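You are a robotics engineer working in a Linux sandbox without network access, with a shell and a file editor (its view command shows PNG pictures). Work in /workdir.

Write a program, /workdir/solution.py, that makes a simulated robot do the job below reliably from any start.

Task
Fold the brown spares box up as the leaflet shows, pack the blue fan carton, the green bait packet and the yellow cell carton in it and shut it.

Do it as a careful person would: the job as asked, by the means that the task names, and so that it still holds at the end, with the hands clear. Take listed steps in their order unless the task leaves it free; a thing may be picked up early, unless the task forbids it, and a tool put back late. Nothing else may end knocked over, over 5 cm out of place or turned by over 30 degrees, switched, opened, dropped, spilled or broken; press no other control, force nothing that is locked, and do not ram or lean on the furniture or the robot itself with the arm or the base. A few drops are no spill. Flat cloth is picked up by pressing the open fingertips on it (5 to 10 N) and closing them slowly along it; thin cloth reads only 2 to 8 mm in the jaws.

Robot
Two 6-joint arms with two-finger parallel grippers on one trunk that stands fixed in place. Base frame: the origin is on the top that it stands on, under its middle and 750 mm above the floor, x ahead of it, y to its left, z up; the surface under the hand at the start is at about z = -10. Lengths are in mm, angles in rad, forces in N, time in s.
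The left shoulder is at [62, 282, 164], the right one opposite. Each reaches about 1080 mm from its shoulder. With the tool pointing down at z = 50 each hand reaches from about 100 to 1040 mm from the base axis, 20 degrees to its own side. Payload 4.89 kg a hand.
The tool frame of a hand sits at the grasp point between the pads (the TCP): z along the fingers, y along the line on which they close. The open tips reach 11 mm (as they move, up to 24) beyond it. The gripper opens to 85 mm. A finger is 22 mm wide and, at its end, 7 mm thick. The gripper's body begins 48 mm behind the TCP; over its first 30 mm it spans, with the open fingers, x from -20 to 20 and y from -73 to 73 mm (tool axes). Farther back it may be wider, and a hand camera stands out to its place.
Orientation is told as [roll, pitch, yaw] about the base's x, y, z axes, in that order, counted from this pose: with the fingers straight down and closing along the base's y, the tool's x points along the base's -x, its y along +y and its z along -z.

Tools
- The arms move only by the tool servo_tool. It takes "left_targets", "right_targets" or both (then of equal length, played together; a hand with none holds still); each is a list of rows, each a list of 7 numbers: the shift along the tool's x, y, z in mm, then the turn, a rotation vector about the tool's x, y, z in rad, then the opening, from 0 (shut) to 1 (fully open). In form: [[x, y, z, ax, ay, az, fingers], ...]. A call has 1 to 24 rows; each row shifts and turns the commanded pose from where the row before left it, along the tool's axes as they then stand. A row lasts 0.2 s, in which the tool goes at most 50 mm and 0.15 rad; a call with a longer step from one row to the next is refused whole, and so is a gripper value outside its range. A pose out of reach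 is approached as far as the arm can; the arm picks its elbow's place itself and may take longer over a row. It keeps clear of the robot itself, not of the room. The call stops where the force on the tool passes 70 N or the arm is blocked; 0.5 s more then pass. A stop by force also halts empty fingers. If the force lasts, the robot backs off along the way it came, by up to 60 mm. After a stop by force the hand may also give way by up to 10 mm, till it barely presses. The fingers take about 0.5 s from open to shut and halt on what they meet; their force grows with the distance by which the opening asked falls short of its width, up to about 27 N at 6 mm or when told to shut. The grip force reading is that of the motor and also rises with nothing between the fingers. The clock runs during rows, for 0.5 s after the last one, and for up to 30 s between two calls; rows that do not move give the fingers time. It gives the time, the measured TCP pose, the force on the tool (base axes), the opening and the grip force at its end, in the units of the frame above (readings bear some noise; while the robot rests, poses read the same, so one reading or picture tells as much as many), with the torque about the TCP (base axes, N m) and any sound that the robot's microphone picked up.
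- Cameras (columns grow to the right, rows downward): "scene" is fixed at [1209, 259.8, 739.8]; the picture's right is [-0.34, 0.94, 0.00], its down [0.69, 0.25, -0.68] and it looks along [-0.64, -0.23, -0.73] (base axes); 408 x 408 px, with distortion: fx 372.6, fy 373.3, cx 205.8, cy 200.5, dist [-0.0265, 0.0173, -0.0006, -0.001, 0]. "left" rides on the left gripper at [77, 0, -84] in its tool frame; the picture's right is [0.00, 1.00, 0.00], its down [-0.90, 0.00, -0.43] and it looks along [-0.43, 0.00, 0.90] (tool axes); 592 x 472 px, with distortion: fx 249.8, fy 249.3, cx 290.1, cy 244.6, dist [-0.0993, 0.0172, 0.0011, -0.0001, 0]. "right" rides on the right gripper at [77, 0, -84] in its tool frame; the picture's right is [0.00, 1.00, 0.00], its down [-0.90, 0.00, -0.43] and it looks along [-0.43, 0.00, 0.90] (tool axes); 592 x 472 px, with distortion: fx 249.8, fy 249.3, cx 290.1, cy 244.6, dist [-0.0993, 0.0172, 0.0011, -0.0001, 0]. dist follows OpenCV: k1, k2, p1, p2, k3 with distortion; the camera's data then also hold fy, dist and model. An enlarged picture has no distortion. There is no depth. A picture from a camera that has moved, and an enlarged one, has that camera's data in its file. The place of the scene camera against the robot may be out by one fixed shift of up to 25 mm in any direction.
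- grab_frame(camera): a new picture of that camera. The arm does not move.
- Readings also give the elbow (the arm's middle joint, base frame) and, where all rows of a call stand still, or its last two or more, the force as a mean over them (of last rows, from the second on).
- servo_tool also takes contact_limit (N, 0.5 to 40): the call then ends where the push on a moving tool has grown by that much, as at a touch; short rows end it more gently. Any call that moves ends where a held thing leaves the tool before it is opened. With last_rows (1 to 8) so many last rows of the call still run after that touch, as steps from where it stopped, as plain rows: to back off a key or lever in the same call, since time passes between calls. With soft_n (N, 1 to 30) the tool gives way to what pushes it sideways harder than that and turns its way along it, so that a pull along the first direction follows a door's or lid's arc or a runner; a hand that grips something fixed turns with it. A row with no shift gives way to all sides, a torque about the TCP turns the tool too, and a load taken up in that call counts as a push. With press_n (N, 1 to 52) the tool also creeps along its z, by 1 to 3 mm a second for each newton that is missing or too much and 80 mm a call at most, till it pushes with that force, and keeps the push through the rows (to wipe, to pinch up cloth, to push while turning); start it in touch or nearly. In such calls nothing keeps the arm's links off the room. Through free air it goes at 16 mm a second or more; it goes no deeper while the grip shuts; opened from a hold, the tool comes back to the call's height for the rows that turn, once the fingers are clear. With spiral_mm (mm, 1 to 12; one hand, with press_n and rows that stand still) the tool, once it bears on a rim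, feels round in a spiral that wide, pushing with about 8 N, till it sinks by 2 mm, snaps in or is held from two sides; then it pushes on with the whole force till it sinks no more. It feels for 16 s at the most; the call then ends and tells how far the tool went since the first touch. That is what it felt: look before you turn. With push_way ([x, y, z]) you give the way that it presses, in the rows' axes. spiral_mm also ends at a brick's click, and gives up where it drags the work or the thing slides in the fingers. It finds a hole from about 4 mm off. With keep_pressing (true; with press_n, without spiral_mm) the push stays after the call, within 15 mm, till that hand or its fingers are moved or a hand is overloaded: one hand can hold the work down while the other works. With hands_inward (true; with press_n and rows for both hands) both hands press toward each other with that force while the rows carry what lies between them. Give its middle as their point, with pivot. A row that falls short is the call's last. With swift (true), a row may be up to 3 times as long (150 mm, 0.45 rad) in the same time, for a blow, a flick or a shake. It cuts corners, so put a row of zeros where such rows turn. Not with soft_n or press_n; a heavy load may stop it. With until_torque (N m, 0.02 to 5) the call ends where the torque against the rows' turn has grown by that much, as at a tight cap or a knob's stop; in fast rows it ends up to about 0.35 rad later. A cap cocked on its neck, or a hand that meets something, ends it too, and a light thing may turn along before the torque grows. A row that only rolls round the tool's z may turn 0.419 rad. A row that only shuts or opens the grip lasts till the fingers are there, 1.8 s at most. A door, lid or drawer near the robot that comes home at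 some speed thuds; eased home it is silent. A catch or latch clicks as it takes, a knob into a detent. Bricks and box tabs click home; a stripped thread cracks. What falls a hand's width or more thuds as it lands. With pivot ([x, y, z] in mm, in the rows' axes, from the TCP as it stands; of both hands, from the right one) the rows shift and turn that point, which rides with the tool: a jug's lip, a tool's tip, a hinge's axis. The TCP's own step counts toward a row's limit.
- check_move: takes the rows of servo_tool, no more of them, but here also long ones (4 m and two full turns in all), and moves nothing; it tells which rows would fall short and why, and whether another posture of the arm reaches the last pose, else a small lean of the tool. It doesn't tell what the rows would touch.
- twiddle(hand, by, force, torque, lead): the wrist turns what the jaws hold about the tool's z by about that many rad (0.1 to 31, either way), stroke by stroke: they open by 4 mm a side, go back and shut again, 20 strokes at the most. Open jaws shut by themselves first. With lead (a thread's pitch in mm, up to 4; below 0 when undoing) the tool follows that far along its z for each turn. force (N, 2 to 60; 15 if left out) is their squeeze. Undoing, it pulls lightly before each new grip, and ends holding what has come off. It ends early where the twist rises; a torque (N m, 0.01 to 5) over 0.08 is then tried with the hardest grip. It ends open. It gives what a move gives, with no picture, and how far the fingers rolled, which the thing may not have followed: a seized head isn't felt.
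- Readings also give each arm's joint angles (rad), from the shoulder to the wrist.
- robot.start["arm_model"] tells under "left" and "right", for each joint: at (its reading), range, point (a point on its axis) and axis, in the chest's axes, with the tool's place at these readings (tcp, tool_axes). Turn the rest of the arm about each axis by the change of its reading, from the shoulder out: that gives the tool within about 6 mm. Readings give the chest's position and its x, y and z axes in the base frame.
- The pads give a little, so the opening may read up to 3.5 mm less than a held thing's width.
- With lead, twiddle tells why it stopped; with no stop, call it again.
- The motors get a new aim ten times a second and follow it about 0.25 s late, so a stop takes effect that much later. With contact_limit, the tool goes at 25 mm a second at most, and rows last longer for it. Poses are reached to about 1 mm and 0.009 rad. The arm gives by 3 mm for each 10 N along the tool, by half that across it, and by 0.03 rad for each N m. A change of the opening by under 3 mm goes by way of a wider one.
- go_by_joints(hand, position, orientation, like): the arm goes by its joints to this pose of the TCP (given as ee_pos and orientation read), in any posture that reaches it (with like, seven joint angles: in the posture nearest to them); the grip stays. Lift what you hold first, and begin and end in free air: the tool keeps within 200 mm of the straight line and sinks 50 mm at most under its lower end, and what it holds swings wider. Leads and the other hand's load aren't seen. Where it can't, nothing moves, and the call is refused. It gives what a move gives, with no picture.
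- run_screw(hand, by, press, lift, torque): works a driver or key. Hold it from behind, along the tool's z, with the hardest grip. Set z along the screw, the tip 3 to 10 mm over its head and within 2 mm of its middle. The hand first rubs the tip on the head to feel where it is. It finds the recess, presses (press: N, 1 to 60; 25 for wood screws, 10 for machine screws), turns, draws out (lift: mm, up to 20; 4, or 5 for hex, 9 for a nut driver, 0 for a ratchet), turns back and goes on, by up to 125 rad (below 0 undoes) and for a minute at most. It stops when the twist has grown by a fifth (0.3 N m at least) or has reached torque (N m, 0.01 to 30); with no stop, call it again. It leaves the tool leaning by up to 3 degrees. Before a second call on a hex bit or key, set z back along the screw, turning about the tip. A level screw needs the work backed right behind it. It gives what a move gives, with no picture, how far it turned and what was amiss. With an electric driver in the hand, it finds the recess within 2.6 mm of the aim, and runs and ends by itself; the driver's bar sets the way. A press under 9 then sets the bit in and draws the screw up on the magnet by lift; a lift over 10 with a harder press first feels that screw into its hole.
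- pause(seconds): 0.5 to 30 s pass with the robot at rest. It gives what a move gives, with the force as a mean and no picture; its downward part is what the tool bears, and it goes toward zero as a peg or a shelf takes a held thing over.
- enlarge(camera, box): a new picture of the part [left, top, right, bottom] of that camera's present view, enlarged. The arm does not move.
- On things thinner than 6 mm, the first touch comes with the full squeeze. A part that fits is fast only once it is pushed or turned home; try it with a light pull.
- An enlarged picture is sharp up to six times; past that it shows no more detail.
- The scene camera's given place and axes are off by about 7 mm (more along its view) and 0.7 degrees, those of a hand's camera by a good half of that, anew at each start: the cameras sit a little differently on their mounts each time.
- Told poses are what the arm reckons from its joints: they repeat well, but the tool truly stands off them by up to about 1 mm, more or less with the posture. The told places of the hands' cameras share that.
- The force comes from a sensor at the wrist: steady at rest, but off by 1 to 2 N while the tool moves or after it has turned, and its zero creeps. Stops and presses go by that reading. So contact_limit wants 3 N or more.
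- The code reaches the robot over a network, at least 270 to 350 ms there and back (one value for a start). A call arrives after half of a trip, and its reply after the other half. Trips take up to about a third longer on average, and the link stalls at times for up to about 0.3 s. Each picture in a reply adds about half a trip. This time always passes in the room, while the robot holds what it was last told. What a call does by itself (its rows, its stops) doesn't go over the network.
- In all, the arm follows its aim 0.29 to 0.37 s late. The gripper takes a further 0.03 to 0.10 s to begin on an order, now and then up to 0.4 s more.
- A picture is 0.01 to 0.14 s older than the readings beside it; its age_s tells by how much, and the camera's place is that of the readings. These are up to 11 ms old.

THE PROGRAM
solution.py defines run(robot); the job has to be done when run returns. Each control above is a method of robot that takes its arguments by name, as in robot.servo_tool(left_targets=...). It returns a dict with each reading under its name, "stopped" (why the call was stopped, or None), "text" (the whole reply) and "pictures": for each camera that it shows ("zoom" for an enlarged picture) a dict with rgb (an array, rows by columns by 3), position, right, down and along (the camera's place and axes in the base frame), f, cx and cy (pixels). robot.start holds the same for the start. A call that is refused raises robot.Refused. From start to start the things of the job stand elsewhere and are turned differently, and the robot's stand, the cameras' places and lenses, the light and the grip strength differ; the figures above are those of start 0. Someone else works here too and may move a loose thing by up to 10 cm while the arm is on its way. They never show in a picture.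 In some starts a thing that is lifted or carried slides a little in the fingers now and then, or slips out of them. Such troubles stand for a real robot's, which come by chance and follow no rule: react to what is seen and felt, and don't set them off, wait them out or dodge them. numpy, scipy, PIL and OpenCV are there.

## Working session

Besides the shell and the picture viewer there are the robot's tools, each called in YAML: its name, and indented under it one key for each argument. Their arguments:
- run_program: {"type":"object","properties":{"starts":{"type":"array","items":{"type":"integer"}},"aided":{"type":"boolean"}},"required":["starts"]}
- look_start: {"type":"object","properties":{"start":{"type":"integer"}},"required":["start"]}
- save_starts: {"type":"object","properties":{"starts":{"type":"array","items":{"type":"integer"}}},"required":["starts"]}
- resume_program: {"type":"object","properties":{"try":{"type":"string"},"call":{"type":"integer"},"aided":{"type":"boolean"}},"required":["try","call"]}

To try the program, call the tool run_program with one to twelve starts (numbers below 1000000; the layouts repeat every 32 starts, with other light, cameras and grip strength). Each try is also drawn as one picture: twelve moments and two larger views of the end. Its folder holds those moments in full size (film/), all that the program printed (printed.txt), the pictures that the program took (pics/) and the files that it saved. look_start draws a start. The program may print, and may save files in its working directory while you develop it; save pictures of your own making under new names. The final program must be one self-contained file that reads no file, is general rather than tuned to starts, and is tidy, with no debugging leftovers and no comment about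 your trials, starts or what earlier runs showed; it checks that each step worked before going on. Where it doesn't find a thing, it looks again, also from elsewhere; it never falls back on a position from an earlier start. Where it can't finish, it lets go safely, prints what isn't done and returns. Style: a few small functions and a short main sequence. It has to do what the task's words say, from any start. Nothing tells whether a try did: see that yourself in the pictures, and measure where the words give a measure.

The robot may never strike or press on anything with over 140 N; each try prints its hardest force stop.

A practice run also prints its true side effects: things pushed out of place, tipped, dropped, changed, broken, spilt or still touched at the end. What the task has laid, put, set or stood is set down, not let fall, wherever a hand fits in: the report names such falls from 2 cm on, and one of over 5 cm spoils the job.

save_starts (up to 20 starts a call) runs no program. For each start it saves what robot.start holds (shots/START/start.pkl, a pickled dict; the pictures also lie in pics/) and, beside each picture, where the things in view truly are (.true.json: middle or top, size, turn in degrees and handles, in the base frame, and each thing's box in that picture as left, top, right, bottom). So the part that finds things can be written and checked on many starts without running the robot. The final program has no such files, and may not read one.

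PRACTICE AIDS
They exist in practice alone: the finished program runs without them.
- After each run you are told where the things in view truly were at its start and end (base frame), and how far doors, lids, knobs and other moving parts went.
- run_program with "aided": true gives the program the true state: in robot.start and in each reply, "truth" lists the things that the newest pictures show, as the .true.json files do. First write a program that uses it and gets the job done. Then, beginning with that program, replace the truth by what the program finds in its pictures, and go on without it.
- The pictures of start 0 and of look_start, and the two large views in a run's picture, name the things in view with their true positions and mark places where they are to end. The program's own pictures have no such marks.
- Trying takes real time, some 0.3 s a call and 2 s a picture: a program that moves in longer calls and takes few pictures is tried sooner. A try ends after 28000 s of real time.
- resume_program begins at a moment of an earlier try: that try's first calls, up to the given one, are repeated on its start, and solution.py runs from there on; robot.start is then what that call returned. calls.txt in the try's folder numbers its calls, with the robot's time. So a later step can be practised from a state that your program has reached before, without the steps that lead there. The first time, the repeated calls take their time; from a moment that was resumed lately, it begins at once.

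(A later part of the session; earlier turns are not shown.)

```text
truly, at the end (base frame, mm): brown spares box middle [801.0, 47.0, -8.0], turned 61.0 degrees; blue fan carton middle [451.0, -34.0, 11.0], turned 155.0 degrees; brown spares box inside top [799.0, 48.0, -7.0], turned 61.0 degrees; green bait packet middle [420.0, -114.0, 11.0], turned 159.0 degrees; yellow cell carton middle [390.0, -193.0, 12.0], turned 162.0 degrees; narrow parts board middle [420.0, -114.0, -4.0], turned 159.0 degrees; brown spares box right lid wing middle [700.0, 208.0, -8.0], turned to 0.0 degrees (shut 90.0, open 0.0); brown spares box lid flap middle [592.0, 161.0, -8.0], turned to 0.0 degrees (shut 90.0, open 0.0); brown spares box lid middle [657.0, 125.0, -8.0], turned to -0.0 degrees (shut 90.0, open 0.0); brown spares box left lid wing middle [610.0, 44.0, -8.0], turned to 0.0 degrees (shut 90.0, open 0.0); brown spares box right back ear middle [777.0, 178.0, -8.0], turned to 0.0 degrees (shut 90.0, open 0.0); brown spares box left back ear middle [678.0, -4.0, -8.0], turned to 0.0 degrees (shut 90.0, open 0.0); brown spares box back wall middle [727.0, 87.0, -8.0], turned to -0.0 degrees (shut 90.0, open 0.0); brown spares box left side middle [751.0, -45.0, -8.0], turned to -0.0 degrees (shut 90.0, open 0.0)
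truly, parts that move: brown spares box right lid wing turns from 90 (shut) to 0 (open) degrees: 0 at the start, 0 to 0 on the way, 0 at the end; brown spares box lid flap turns from 90 (shut) to 0 (open) degrees: 0 at the start, 0 to 0 on the way, 0 at the end; brown spares box lid turns from 90 (shut) to 0 (open) degrees: -0 at the start, -0 to -0 on the way, -0 at the end; brown spares box right back ear turns from 90 (shut) to 0 (open) degrees: 0 at the start, 0 to 0 on the way, 0 at the end; brown spares box back wall turns from 90 (shut) to 0 (open) degrees: -0 at the start, -0 to -0 on the way, -0 at the end; brown spares box left lid wing turns from 90 (shut) to 0 (open) degrees: 0 at the start, 0 to 0 on the way, 0 at the end; brown spares box right side turns from 90 (shut) to 0 (open) degrees: 0 at the start, 0 to 0 on the way, 0 at the end; brown spares box left back ear turns from 90 (shut) to 0 (open) degrees: 0 at the start, 0 to 0 on the way, 0 at the end
15 Could not bring the flat box within reach: the yellow cell carton is not found.
34 Could not bring the flat box within reach: the yellow cell carton is not found.
38 Not done: bring the flat box within reach; fold up the first side; turn the box by that side; fold up the second side and turn in the back ears; turn in the front ears and lock the front wall over them; set the back ears square, clear of the back wall; fold the lid's wings and flap; raise the back wall; pack the three things; shut the lid

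start 24: the program ran to its end; ended at 979 s after 306 calls; force stops 0; side effects: none; picture: runs/057_start24/film.png
truly, at the start (base frame, mm): brown spares box middle [690.0, -40.0, -8.0], turned 113.0 degrees; blue fan carton middle [407.0, 68.0, 11.0], turned 149.0 degrees; brown spares box inside top [688.0, -40.0, -7.0], turned 113.0 degrees; green bait packet middle [367.0, -7.0, 11.0], turned 152.0 degrees; yellow cell carton middle [328.0, -83.0, 12.0], turned 155.0 degrees; brown spares box left lid wing middle [573.0, -190.0, -8.0], turned to 0.0 degrees (shut 90.0, open 0.0); brown spares box lid flap middle [471.0, -131.0, -8.0], turned to 0.0 degrees (shut 90.0, open 0.0); brown spares box right front ear middle [730.0, 90.0, -8.0], turned to -0.0 degrees (shut 90.0, open 0.0); brown spares box right side middle [650.0, 57.0, -8.0], turned to -0.0 degrees (shut 90.0, open 0.0); brown spares box lid middle [539.0, -103.0, -8.0], turned to -0.0 degrees (shut 90.0, open 0.0); brown spares box left back ear middle [653.0, -168.0, -8.0], turned to 0.0 degrees (shut 90.0, open 0.0); brown spares box right back ear middle [573.0, 24.0, -8.0], turned to 0.0 degrees (shut 90.0, open 0.0); box leaflet middle [787.0, -330.0, 123.0], turned -175.0 degrees; brown spares box back wall middle [612.0, -72.0, -8.0], turned to -0.0 degrees (shut 90.0, open 0.0); brown spares box right lid wing middle [501.0, -17.0, -8.0], turned to 0.0 degrees (shut 90.0, open 0.0); brown spares box front wall middle [768.0, -7.0, -8.0], turned to -0.0 degrees (shut 90.0, open 0.0)
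truly, at the end (base frame, mm): brown spares box middle [728.0, 128.0, -8.0], turned -20.0 degrees; blue fan carton middle [690.0, 127.0, 2.0], turned 160.0 degrees; brown spares box inside top [728.0, 130.0, -7.0], turned -20.0 degrees; green bait packet middle [765.0, 146.0, 2.0], turned 70.0 degrees; yellow cell carton middle [756.0, 100.0, 3.0], turned 70.0 degrees; brown spares box wall top middle [708.0, 73.0, 37.0], turned to 84.4 degrees (shut 90.0, open 0.0); brown spares box back wall middle [749.0, 187.0, 14.0], turned to 87.1 degrees (shut 90.0, open 0.0); brown spares box lid middle [730.0, 135.0, 37.0], turned to 92.2 degrees (shut 90.0, open 0.0); brown spares box lid flap middle [710.0, 81.0, 20.0], turned to 86.9 degrees (shut 90.0, open 0.0); brown spares box front wall middle [707.0, 70.0, 14.0], turned to 89.4 degrees (shut 90.0, open 0.0); brown spares box left back ear middle [695.0, 202.0, 14.0], turned to 89.4 degrees (shut 90.0, open 0.0); brown spares box right back ear middle [800.0, 164.0, 14.0], turned to 89.4 degrees (shut 90.0, open 0.0); brown spares box inner wall middle [709.0, 76.0, 15.0], turned to 95.0 degrees (shut 90.0, open 0.0); brown spares box left lid wing middle [658.0, 158.0, 21.0], turned to 96.7 degrees (shut 90.0, open 0.0); brown spares box right lid wing middle [800.0, 107.0, 21.0], turned to 96.4 degrees (shut 90.0, open 0.0); brown spares box left side middle [651.0, 156.0, 14.0], turned to 89.8 degrees (shut 90.0, open 0.0)
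truly, parts that move: brown spares box left lid wing turns from 90 (shut) to 0 (open) degrees: 0 at the start, 0 to 163.6 on the way, 96.7 at the end; brown spares box lid flap turns from 90 (shut) to 0 (open) degrees: 0 at the start, 0 to 109.5 on the way, 86.9 at the end; brown spares box right front ear turns from 90 (shut) to 0 (open) degrees: -0 at the start, -45.7 to 135.8 on the way, 89.6 at the end; brown spares box right side turns from 90 (shut) to 0 (open) degrees: -0 at the start, -0 to 150.8 on the way, 89.8 at the end; brown spares box lid turns from 90 (shut) to 0 (open) degrees: -0 at the start, -0.5 to 92.3 on the way, 92.2 at the end; brown spares box left back ear turns from 90 (shut) to 0 (open) degrees: 0 at the start, -51 to 156.7 on the way, 89.4 at the end; brown spares box right back ear turns from 90 (shut) to 0 (open) degrees: 0 at the start, -45.6 to 157.6 on the way, 89.4 at the end; brown spares box back wall turns from 90 (shut) to 0 (open) degrees: -0 at the start, -0.3 to 90.6 on the way, 87.1 at the end
306 The box is folded, packed and shut.

start 25: the program ran to its end; ended at 946 s after 298 calls; force stops 0; side effects: none; picture: runs/057_start25/film.png
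truly, at the start (base frame, mm): brown spares box middle [703.0, 31.0, -8.0], turned -90.0 degrees; blue fan carton middle [313.0, -34.0, 11.0], turned -82.0 degrees; brown spares box inside top [704.0, 31.0, -7.0], turned -90.0 degrees; green bait packet middle [397.0, -18.0, 11.0], turned -79.0 degrees; yellow cell carton middle [480.0, -2.0, 12.0], turned -76.0 degrees; brown spares box right front ear middle [615.0, -73.0, -8.0], turned to -0.0 degrees (shut 90.0, open 0.0); brown spares box left front ear middle [616.0, 135.0, -8.0], turned to -0.0 degrees (shut 90.0, open 0.0); narrow parts board middle [397.0, -18.0, -4.0], turned -79.0 degrees; brown spares box left side middle [703.0, 135.0, -8.0], turned to -0.0 degrees (shut 90.0, open 0.0); brown spares box right side middle [702.0, -73.0, -8.0], turned to -0.0 degrees (shut 90.0, open 0.0); brown spares box inner wall middle [567.0, 31.0, -8.0], turned to 0.0 degrees (shut 90.0, open 0.0); brown spares box wall top middle [592.0, 31.0, -8.0], turned to -0.0 degrees (shut 90.0, open 0.0); brown spares box front wall middle [618.0, 31.0, -8.0], turned to -0.0 degrees (shut 90.0, open 0.0); box leaflet middle [864.0, -276.0, 123.0], turned 174.0 degrees; brown spares box left back ear middle [787.0, 135.0, -8.0], turned to 0.0 degrees (shut 90.0, open 0.0); brown spares box right back ear middle [786.0, -73.0, -8.0], turned to 0.0 degrees (shut 90.0, open 0.0)
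truly, at the end (base frame, mm): brown spares box middle [731.0, 123.0, -8.0], turned -20.0 degrees; blue fan carton middle [692.0, 122.0, 2.0], turned -110.0 degrees; brown spares box inside top [731.0, 125.0, -7.0], turned -20.0 degrees; green bait packet middle [765.0, 142.0, 2.0], turned -110.0 degrees; yellow cell carton middle [758.0, 92.0, 3.0], turned -110.0 degrees; brown spares box wall top middle [711.0, 68.0, 37.0], turned to 85.9 degrees (shut 90.0, open 0.0); brown spares box back wall middle [752.0, 182.0, 14.0], turned to 87.2 degrees (shut 90.0, open 0.0); brown spares box lid middle [733.0, 130.0, 37.0], turned to 92.4 degrees (shut 90.0, open 0.0); brown spares box lid flap middle [714.0, 75.0, 19.0], turned to 85.6 degrees (shut 90.0, open 0.0); brown spares box front wall middle [710.0, 65.0, 14.0], turned to 89.4 degrees (shut 90.0, open 0.0); brown spares box inner wall middle [712.0, 71.0, 15.0], turned to 94.6 degrees (shut 90.0, open 0.0); brown spares box left back ear middle [698.0, 197.0, 14.0], turned to 89.4 degrees (shut 90.0, open 0.0); brown spares box right back ear middle [803.0, 159.0, 14.0], turned to 89.4 degrees (shut 90.0, open 0.0); brown spares box left lid wing middle [662.0, 153.0, 21.0], turned to 96.6 degrees (shut 90.0, open 0.0); brown spares box right lid wing middle [803.0, 102.0, 21.0], turned to 96.7 degrees (shut 90.0, open 0.0); brown spares box left side middle [654.0, 151.0, 14.0], turned to 89.9 degrees (shut 90.0, open 0.0)
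truly, parts that move: brown spares box right front ear turns from 90 (shut) to 0 (open) degrees: -0 at the start, -37 to 135.4 on the way, 89.6 at the end; brown spares box left front ear turns from 90 (shut) to 0 (open) degrees: -0 at the start, -53 to 136.1 on the way, 89.6 at the end; brown spares box left side turns from 90 (shut) to 0 (open) degrees: -0 at the start, -0 to 152.9 on the way, 89.9 at the end; brown spares box right side turns from 90 (shut) to 0 (open) degrees: -0 at the start, -0 to 148.7 on the way, 89.5 at the end; brown spares box inner wall turns from 90 (shut) to 0 (open) degrees: 0 at the start, 0 to 109.1 on the way, 94.6 at the end; brown spares box wall top turns from 90 (shut) to 0 (open) degrees: -0 at the start, -0 to 98.2 on the way, 85.9 at the end; brown spares box front wall turns from 90 (shut) to 0 (open) degrees: -0 at the start, -0.1 to 90.6 on the way, 89.4 at the end; brown spares box left back ear turns from 90 (shut) to 0 (open) degrees: 0 at the start, -53 to 155.7 on the way, 89.4 at the end
298 The box is folded, packed and shut.

start 26: the program ran to its end; ended at 972 s after 306 calls; force stops 0; side effects: none; picture: runs/057_start26/film.png
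truly, at the start (base frame, mm): brown spares box middle [728.0, 6.0, -8.0], turned 117.0 degrees; blue fan carton middle [267.0, 10.0, 11.0], turned -107.0 degrees; brown spares box inside top [727.0, 6.0, -7.0], turned 117.0 degrees; green bait packet middle [349.0, -10.0, 11.0], turned -104.0 degrees; yellow cell carton middle [432.0, -31.0, 12.0], turned -100.0 degrees; box leaflet middle [669.0, -350.0, 123.0], turned 165.0 degrees; brown spares box left lid wing middle [623.0, -152.0, -8.0], turned to 0.0 degrees (shut 90.0, open 0.0); brown spares box lid flap middle [516.0, -101.0, -8.0], turned to 0.0 degrees (shut 90.0, open 0.0); brown spares box lid middle [583.0, -67.0, -8.0], turned to -0.0 degrees (shut 90.0, open 0.0); brown spares box left back ear middle [701.0, -124.0, -8.0], turned to 0.0 degrees (shut 90.0, open 0.0); brown spares box back wall middle [653.0, -32.0, -8.0], turned to 0.0 degrees (shut 90.0, open 0.0); brown spares box right back ear middle [607.0, 61.0, -8.0], turned to 0.0 degrees (shut 90.0, open 0.0); brown spares box right side middle [681.0, 99.0, -8.0], turned to -0.0 degrees (shut 90.0, open 0.0); brown spares box right lid wing middle [538.0, 15.0, -8.0], turned to 0.0 degrees (shut 90.0, open 0.0); brown spares box left side middle [775.0, -86.0, -8.0], turned to -0.0 degrees (shut 90.0, open 0.0); brown spares box right front ear middle [759.0, 138.0, -8.0], turned to -0.0 degrees (shut 90.0, open 0.0)
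truly, at the end (base frame, mm): brown spares box middle [733.0, 123.0, -8.0], turned -20.0 degrees; blue fan carton middle [695.0, 123.0, 2.0], turned -112.0 degrees; brown spares box inside top [734.0, 125.0, -7.0], turned -20.0 degrees; green bait packet middle [769.0, 141.0, 2.0], turned -110.0 degrees; yellow cell carton middle [761.0, 94.0, 3.0], turned -111.0 degrees; brown spares box wall top middle [713.0, 68.0, 37.0], turned to 87.1 degrees (shut 90.0, open 0.0); brown spares box back wall middle [755.0, 182.0, 14.0], turned to 87.3 degrees (shut 90.0, open 0.0); brown spares box lid middle [736.0, 130.0, 36.0], turned to 93.4 degrees (shut 90.0, open 0.0); brown spares box front wall middle [712.0, 65.0, 14.0], turned to 89.4 degrees (shut 90.0, open 0.0); brown spares box lid flap middle [716.0, 75.0, 17.0], turned to 84.7 degrees (shut 90.0, open 0.0); brown spares box inner wall middle [714.0, 71.0, 15.0], turned to 93.4 degrees (shut 90.0, open 0.0); brown spares box left back ear middle [701.0, 197.0, 14.0], turned to 89.4 degrees (shut 90.0, open 0.0); brown spares box right back ear middle [806.0, 158.0, 14.0], turned to 89.4 degrees (shut 90.0, open 0.0); brown spares box left lid wing middle [665.0, 153.0, 19.0], turned to 96.5 degrees (shut 90.0, open 0.0); brown spares box right lid wing middle [806.0, 101.0, 19.0], turned to 95.9 degrees (shut 90.0, open 0.0); brown spares box left side middle [657.0, 151.0, 14.0], turned to 89.9 degrees (shut 90.0, open 0.0)
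truly, parts that move: brown spares box left lid wing turns from 90 (shut) to 0 (open) degrees: 0 at the start, 0 to 163.3 on the way, 96.5 at the end; brown spares box lid flap turns from 90 (shut) to 0 (open) degrees: 0 at the start, 0 to 111.4 on the way, 84.7 at the end; brown spares box lid turns from 90 (shut) to 0 (open) degrees: -0 at the start, -0.6 to 93.5 on the way, 93.4 at the end; brown spares box left back ear turns from 90 (shut) to 0 (open) degrees: 0 at the start, -52.3 to 158.4 on the way, 89.4 at the end; brown spares box back wall turns from 90 (shut) to 0 (open) degrees: 0 at the start, -0.2 to 90.6 on the way, 87.3 at the end; brown spares box right back ear turns from 90 (shut) to 0 (open) degrees: 0 at the start, -43.8 to 156.3 on the way, 89.4 at the end; brown spares box right side turns from 90 (shut) to 0 (open) degrees: -0 at the start, -0 to 150.3 on the way, 89.6 at the end; brown spares box right lid wing turns from 90 (shut) to 0 (open) degrees: 0 at the start, 0 to 162.6 on the way, 95.9 at the end
306 The box is folded, packed and shut.

start 27: the program ran to its end; ended at 918 s after 299 calls; force stops 0; side effects: none; picture: runs/057_start27/film.png
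truly, at the start (base frame, mm): brown spares box middle [765.0, 71.0, -8.0], turned -118.0 degrees; blue fan carton middle [482.0, 20.0, 11.0], turned 179.0 degrees; brown spares box inside top [767.0, 71.0, -7.0], turned -118.0 degrees; green bait packet middle [486.0, -65.0, 11.0], turned -177.0 degrees; yellow cell carton middle [490.0, -150.0, 12.0], turned -174.0 degrees; brown spares box left front ear middle [737.0, 204.0, -8.0], turned to -0.0 degrees (shut 90.0, open 0.0); narrow parts board middle [486.0, -65.0, -4.0], turned -177.0 degrees; brown spares box inner wall middle [645.0, 134.0, -8.0], turned to 0.0 degrees (shut 90.0, open 0.0); brown spares box wall top middle [668.0, 123.0, -8.0], turned to -0.0 degrees (shut 90.0, open 0.0); brown spares box front wall middle [690.0, 110.0, -8.0], turned to -0.0 degrees (shut 90.0, open 0.0); brown spares box left side middle [813.0, 164.0, -8.0], turned to -0.0 degrees (shut 90.0, open 0.0); brown spares box right front ear middle [640.0, 20.0, -8.0], turned to -0.0 degrees (shut 90.0, open 0.0); box leaflet middle [812.0, -302.0, 123.0], turned -172.0 degrees; brown spares box right side middle [717.0, -21.0, -8.0], turned to -0.0 degrees (shut 90.0, open 0.0); brown spares box right back ear middle [791.0, -60.0, -8.0], turned to 0.0 degrees (shut 90.0, open 0.0); brown spares box left back ear middle [887.0, 124.0, -8.0], turned to 0.0 degrees (shut 90.0, open 0.0)
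truly, at the end (base frame, mm): brown spares box middle [729.0, 123.0, -8.0], turned -20.0 degrees; blue fan carton middle [691.0, 122.0, 2.0], turned 158.0 degrees; brown spares box inside top [730.0, 124.0, -7.0], turned -20.0 degrees; green bait packet middle [763.0, 143.0, 2.0], turned 67.0 degrees; yellow cell carton middle [756.0, 93.0, 3.0], turned 70.0 degrees; brown spares box wall top middle [709.0, 68.0, 37.0], turned to 85.6 degrees (shut 90.0, open 0.0); brown spares box back wall middle [751.0, 182.0, 14.0], turned to 87.4 degrees (shut 90.0, open 0.0); brown spares box front wall middle [708.0, 65.0, 14.0], turned to 89.4 degrees (shut 90.0, open 0.0); brown spares box lid middle [732.0, 129.0, 34.0], turned to 95.3 degrees (shut 90.0, open 0.0); brown spares box inner wall middle [710.0, 72.0, 15.0], turned to 93.4 degrees (shut 90.0, open 0.0); brown spares box right back ear middle [802.0, 158.0, 14.0], turned to 89.4 degrees (shut 90.0, open 0.0); brown spares box lid flap middle [712.0, 76.0, 13.0], turned to 84.3 degrees (shut 90.0, open 0.0); brown spares box left back ear middle [697.0, 197.0, 14.0], turned to 89.4 degrees (shut 90.0, open 0.0); brown spares box right lid wing middle [801.0, 102.0, 17.0], turned to 97.6 degrees (shut 90.0, open 0.0); brown spares box left lid wing middle [661.0, 154.0, 17.0], turned to 97.1 degrees (shut 90.0, open 0.0); brown spares box right side middle [806.0, 94.0, 14.0], turned to 89.7 degrees (shut 90.0, open 0.0)
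truly, parts that move: brown spares box left front ear turns from 90 (shut) to 0 (open) degrees: -0 at the start, -48 to 137.6 on the way, 89.6 at the end; brown spares box inner wall turns from 90 (shut) to 0 (open) degrees: 0 at the start, 0 to 108.9 on the way, 93.4 at the end; brown spares box wall top turns from 90 (shut) to 0 (open) degrees: -0 at the start, -0 to 98.3 on the way, 85.6 at the end; brown spares box front wall turns from 90 (shut) to 0 (open) degrees: -0 at the start, -0 to 90.5 on the way, 89.4 at the end; brown spares box left side turns from 90 (shut) to 0 (open) degrees: -0 at the start, -0 to 151.5 on the way, 89.8 at the end; brown spares box right front ear turns from 90 (shut) to 0 (open) degrees: -0 at the start, -39.4 to 136.2 on the way, 89.6 at the end; brown spares box right side turns from 90 (shut) to 0 (open) degrees: -0 at the start, -0 to 149.3 on the way, 89.7 at the end; brown spares box right back ear turns from 90 (shut) to 0 (open) degrees: 0 at the start, -39.3 to 155.8 on the way, 89.4 at the end
299 The box is folded, packed and shut.

start 28: the program ran to its end; ended at 961 s after 307 calls; force stops 0; side effects: none; picture: runs/057_start28/film.png
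truly, at the start (base frame, mm): brown spares box middle [765.0, 37.0, -8.0], turned 171.0 degrees; blue fan carton middle [306.0, 3.0, 11.0], turned -84.0 degrees; brown spares box inside top [765.0, 35.0, -7.0], turned 171.0 degrees; green bait packet middle [390.0, 17.0, 11.0], turned -81.0 degrees; yellow cell carton middle [474.0, 31.0, 12.0], turned -77.0 degrees; box leaflet middle [726.0, -358.0, 123.0], turned -164.0 degrees; brown spares box right lid wing middle [646.0, -112.0, -8.0], turned to 0.0 degrees (shut 90.0, open 0.0); brown spares box lid flap middle [727.0, -198.0, -8.0], turned to 0.0 degrees (shut 90.0, open 0.0); brown spares box lid middle [739.0, -124.0, -8.0], turned to -0.0 degrees (shut 90.0, open 0.0); brown spares box right back ear middle [649.0, -29.0, -8.0], turned to 0.0 degrees (shut 90.0, open 0.0); brown spares box right front ear middle [676.0, 139.0, -8.0], turned to -0.0 degrees (shut 90.0, open 0.0); brown spares box back wall middle [752.0, -46.0, -8.0], turned to -0.0 degrees (shut 90.0, open 0.0); brown spares box right side middle [662.0, 54.0, -8.0], turned to -0.0 degrees (shut 90.0, open 0.0); brown spares box left lid wing middle [831.0, -142.0, -8.0], turned to 0.0 degrees (shut 90.0, open 0.0); narrow parts board middle [390.0, 17.0, -4.0], turned -81.0 degrees; brown spares box left back ear middle [854.0, -62.0, -8.0], turned to 0.0 degrees (shut 90.0, open 0.0)
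truly, at the end (base frame, mm): brown spares box middle [731.0, 123.0, -8.0], turned -20.0 degrees; blue fan carton middle [695.0, 120.0, 2.0], turned -110.0 degrees; brown spares box inside top [732.0, 124.0, -7.0], turned -20.0 degrees; green bait packet middle [767.0, 143.0, 2.0], turned -109.0 degrees; yellow cell carton middle [762.0, 92.0, 3.0], turned -110.0 degrees; brown spares box wall top middle [712.0, 68.0, 37.0], turned to 85.1 degrees (shut 90.0, open 0.0); brown spares box back wall middle [753.0, 182.0, 14.0], turned to 87.2 degrees (shut 90.0, open 0.0); brown spares box lid middle [734.0, 130.0, 37.0], turned to 92.4 degrees (shut 90.0, open 0.0); brown spares box lid flap middle [714.0, 75.0, 19.0], turned to 85.6 degrees (shut 90.0, open 0.0); brown spares box front wall middle [710.0, 65.0, 14.0], turned to 89.5 degrees (shut 90.0, open 0.0); brown spares box inner wall middle [713.0, 71.0, 15.0], turned to 95.4 degrees (shut 90.0, open 0.0); brown spares box left back ear middle [698.0, 197.0, 14.0], turned to 89.4 degrees (shut 90.0, open 0.0); brown spares box right back ear middle [804.0, 159.0, 14.0], turned to 89.4 degrees (shut 90.0, open 0.0); brown spares box left lid wing middle [662.0, 152.0, 21.0], turned to 96.4 degrees (shut 90.0, open 0.0); brown spares box right lid wing middle [804.0, 102.0, 21.0], turned to 96.6 degrees (shut 90.0, open 0.0); brown spares box left side middle [655.0, 151.0, 14.0], turned to 89.7 degrees (shut 90.0, open 0.0)
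truly, parts that move: brown spares box right lid wing turns from 90 (shut) to 0 (open) degrees: 0 at the start, 0 to 163.5 on the way, 96.6 at the end; brown spares box lid flap turns from 90 (shut) to 0 (open) degrees: 0 at the start, 0 to 108 on the way, 85.6 at the end; brown spares box lid turns from 90 (shut) to 0 (open) degrees: -0 at the start, -0.6 to 92.4 on the way, 92.4 at the end; brown spares box right back ear turns from 90 (shut) to 0 (open) degrees: 0 at the start, -39.1 to 157.6 on the way, 89.4 at the end; brown spares box right front ear turns from 90 (shut) to 0 (open) degrees: -0 at the start, -39.1 to 137.3 on the way, 89.6 at the end; brown spares box back wall turns from 90 (shut) to 0 (open) degrees: -0 at the start, -0.2 to 90.6 on the way, 87.2 at the end; brown spares box right side turns from 90 (shut) to 0 (open) degrees: -0 at the start, -0 to 149.2 on the way, 89.7 at the end; brown spares box left lid wing turns from 90 (shut) to 0 (open) degrees: 0 at the start, 0 to 163.1 on the way, 96.4 at the end
307 The box is folded, packed and shut.

start 29: the program ran to its end; ended at 963 s after 304 calls; force stops 0; side effects: none; picture: runs/057_start29/film.png
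truly, at the start (base frame, mm): brown spares box middle [783.0, 5.0, -8.0], turned -94.0 degrees; blue fan carton middle [461.0, 164.0, 11.0], turned -177.0 degrees; brown spares box inside top [785.0, 5.0, -7.0], turned -94.0 degrees; green bait packet middle [470.0, 79.0, 11.0], turned -174.0 degrees; yellow cell carton middle [479.0, -5.0, 12.0], turned -170.0 degrees; brown spares box right front ear middle [689.0, -93.0, -8.0], turned to -0.0 degrees (shut 90.0, open 0.0); narrow parts board middle [470.0, 79.0, -4.0], turned -174.0 degrees; box leaflet middle [801.0, -329.0, 123.0], turned 161.0 degrees; brown spares box left front ear middle [704.0, 115.0, -8.0], turned to -0.0 degrees (shut 90.0, open 0.0); brown spares box inner wall middle [648.0, 14.0, -8.0], turned to 0.0 degrees (shut 90.0, open 0.0); brown spares box wall top middle [673.0, 13.0, -8.0], turned to -0.0 degrees (shut 90.0, open 0.0); brown spares box right side middle [776.0, -99.0, -8.0], turned to -0.0 degrees (shut 90.0, open 0.0); brown spares box front wall middle [699.0, 11.0, -8.0], turned to -0.0 degrees (shut 90.0, open 0.0); brown spares box left side middle [791.0, 109.0, -8.0], turned to -0.0 degrees (shut 90.0, open 0.0); brown spares box right back ear middle [859.0, -105.0, -8.0], turned to 0.0 degrees (shut 90.0, open 0.0)
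truly, at the end (base frame, mm): brown spares box middle [730.0, 124.0, -8.0], turned -20.0 degrees; blue fan carton middle [692.0, 120.0, 2.0], turned 159.0 degrees; brown spares box inside top [731.0, 125.0, -7.0], turned -20.0 degrees; green bait packet middle [766.0, 139.0, 2.0], turned 70.0 degrees; yellow cell carton middle [758.0, 91.0, 3.0], turned 71.0 degrees; brown spares box wall top middle [710.0, 69.0, 37.0], turned to 84.2 degrees (shut 90.0, open 0.0); brown spares box back wall middle [751.0, 183.0, 14.0], turned to 87.2 degrees (shut 90.0, open 0.0); brown spares box lid middle [732.0, 131.0, 37.0], turned to 92.3 degrees (shut 90.0, open 0.0); brown spares box lid flap middle [713.0, 76.0, 20.0], turned to 85.7 degrees (shut 90.0, open 0.0); brown spares box front wall middle [709.0, 66.0, 14.0], turned to 89.5 degrees (shut 90.0, open 0.0); brown spares box inner wall middle [711.0, 72.0, 15.0], turned to 96.3 degrees (shut 90.0, open 0.0); brown spares box right back ear middle [803.0, 160.0, 14.0], turned to 89.4 degrees (shut 90.0, open 0.0); brown spares box left back ear middle [697.0, 198.0, 14.0], turned to 89.4 degrees (shut 90.0, open 0.0); brown spares box right lid wing middle [802.0, 103.0, 21.0], turned to 97.0 degrees (shut 90.0, open 0.0); brown spares box left lid wing middle [661.0, 153.0, 21.0], turned to 96.6 degrees (shut 90.0, open 0.0); brown spares box right side middle [807.0, 96.0, 14.0], turned to 89.9 degrees (shut 90.0, open 0.0)
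truly, parts that move: brown spares box right front ear turns from 90 (shut) to 0 (open) degrees: -0 at the start, -31.8 to 134.4 on the way, 89.6 at the end; brown spares box left front ear turns from 90 (shut) to 0 (open) degrees: -0 at the start, -49.7 to 135.5 on the way, 89.6 at the end; brown spares box inner wall turns from 90 (shut) to 0 (open) degrees: 0 at the start, -1.5 to 109.6 on the way, 96.3 at the end; brown spares box wall top turns from 90 (shut) to 0 (open) degrees: -0 at the start, -0 to 98 on the way, 84.2 at the end; brown spares box right side turns from 90 (shut) to 0 (open) degrees: -0 at the start, -0 to 147.5 on the way, 89.9 at the end; brown spares box front wall turns from 90 (shut) to 0 (open) degrees: -0 at the start, -0.1 to 90.5 on the way, 89.5 at the end; brown spares box left side turns from 90 (shut) to 0 (open) degrees: -0 at the start, -0 to 151.9 on the way, 90.1 at the end; brown spares box right back ear turns from 90 (shut) to 0 (open) degrees: 0 at the start, -31.8 to 156.6 on the way, 89.4 at the end
304 The box is folded, packed and shut.
```

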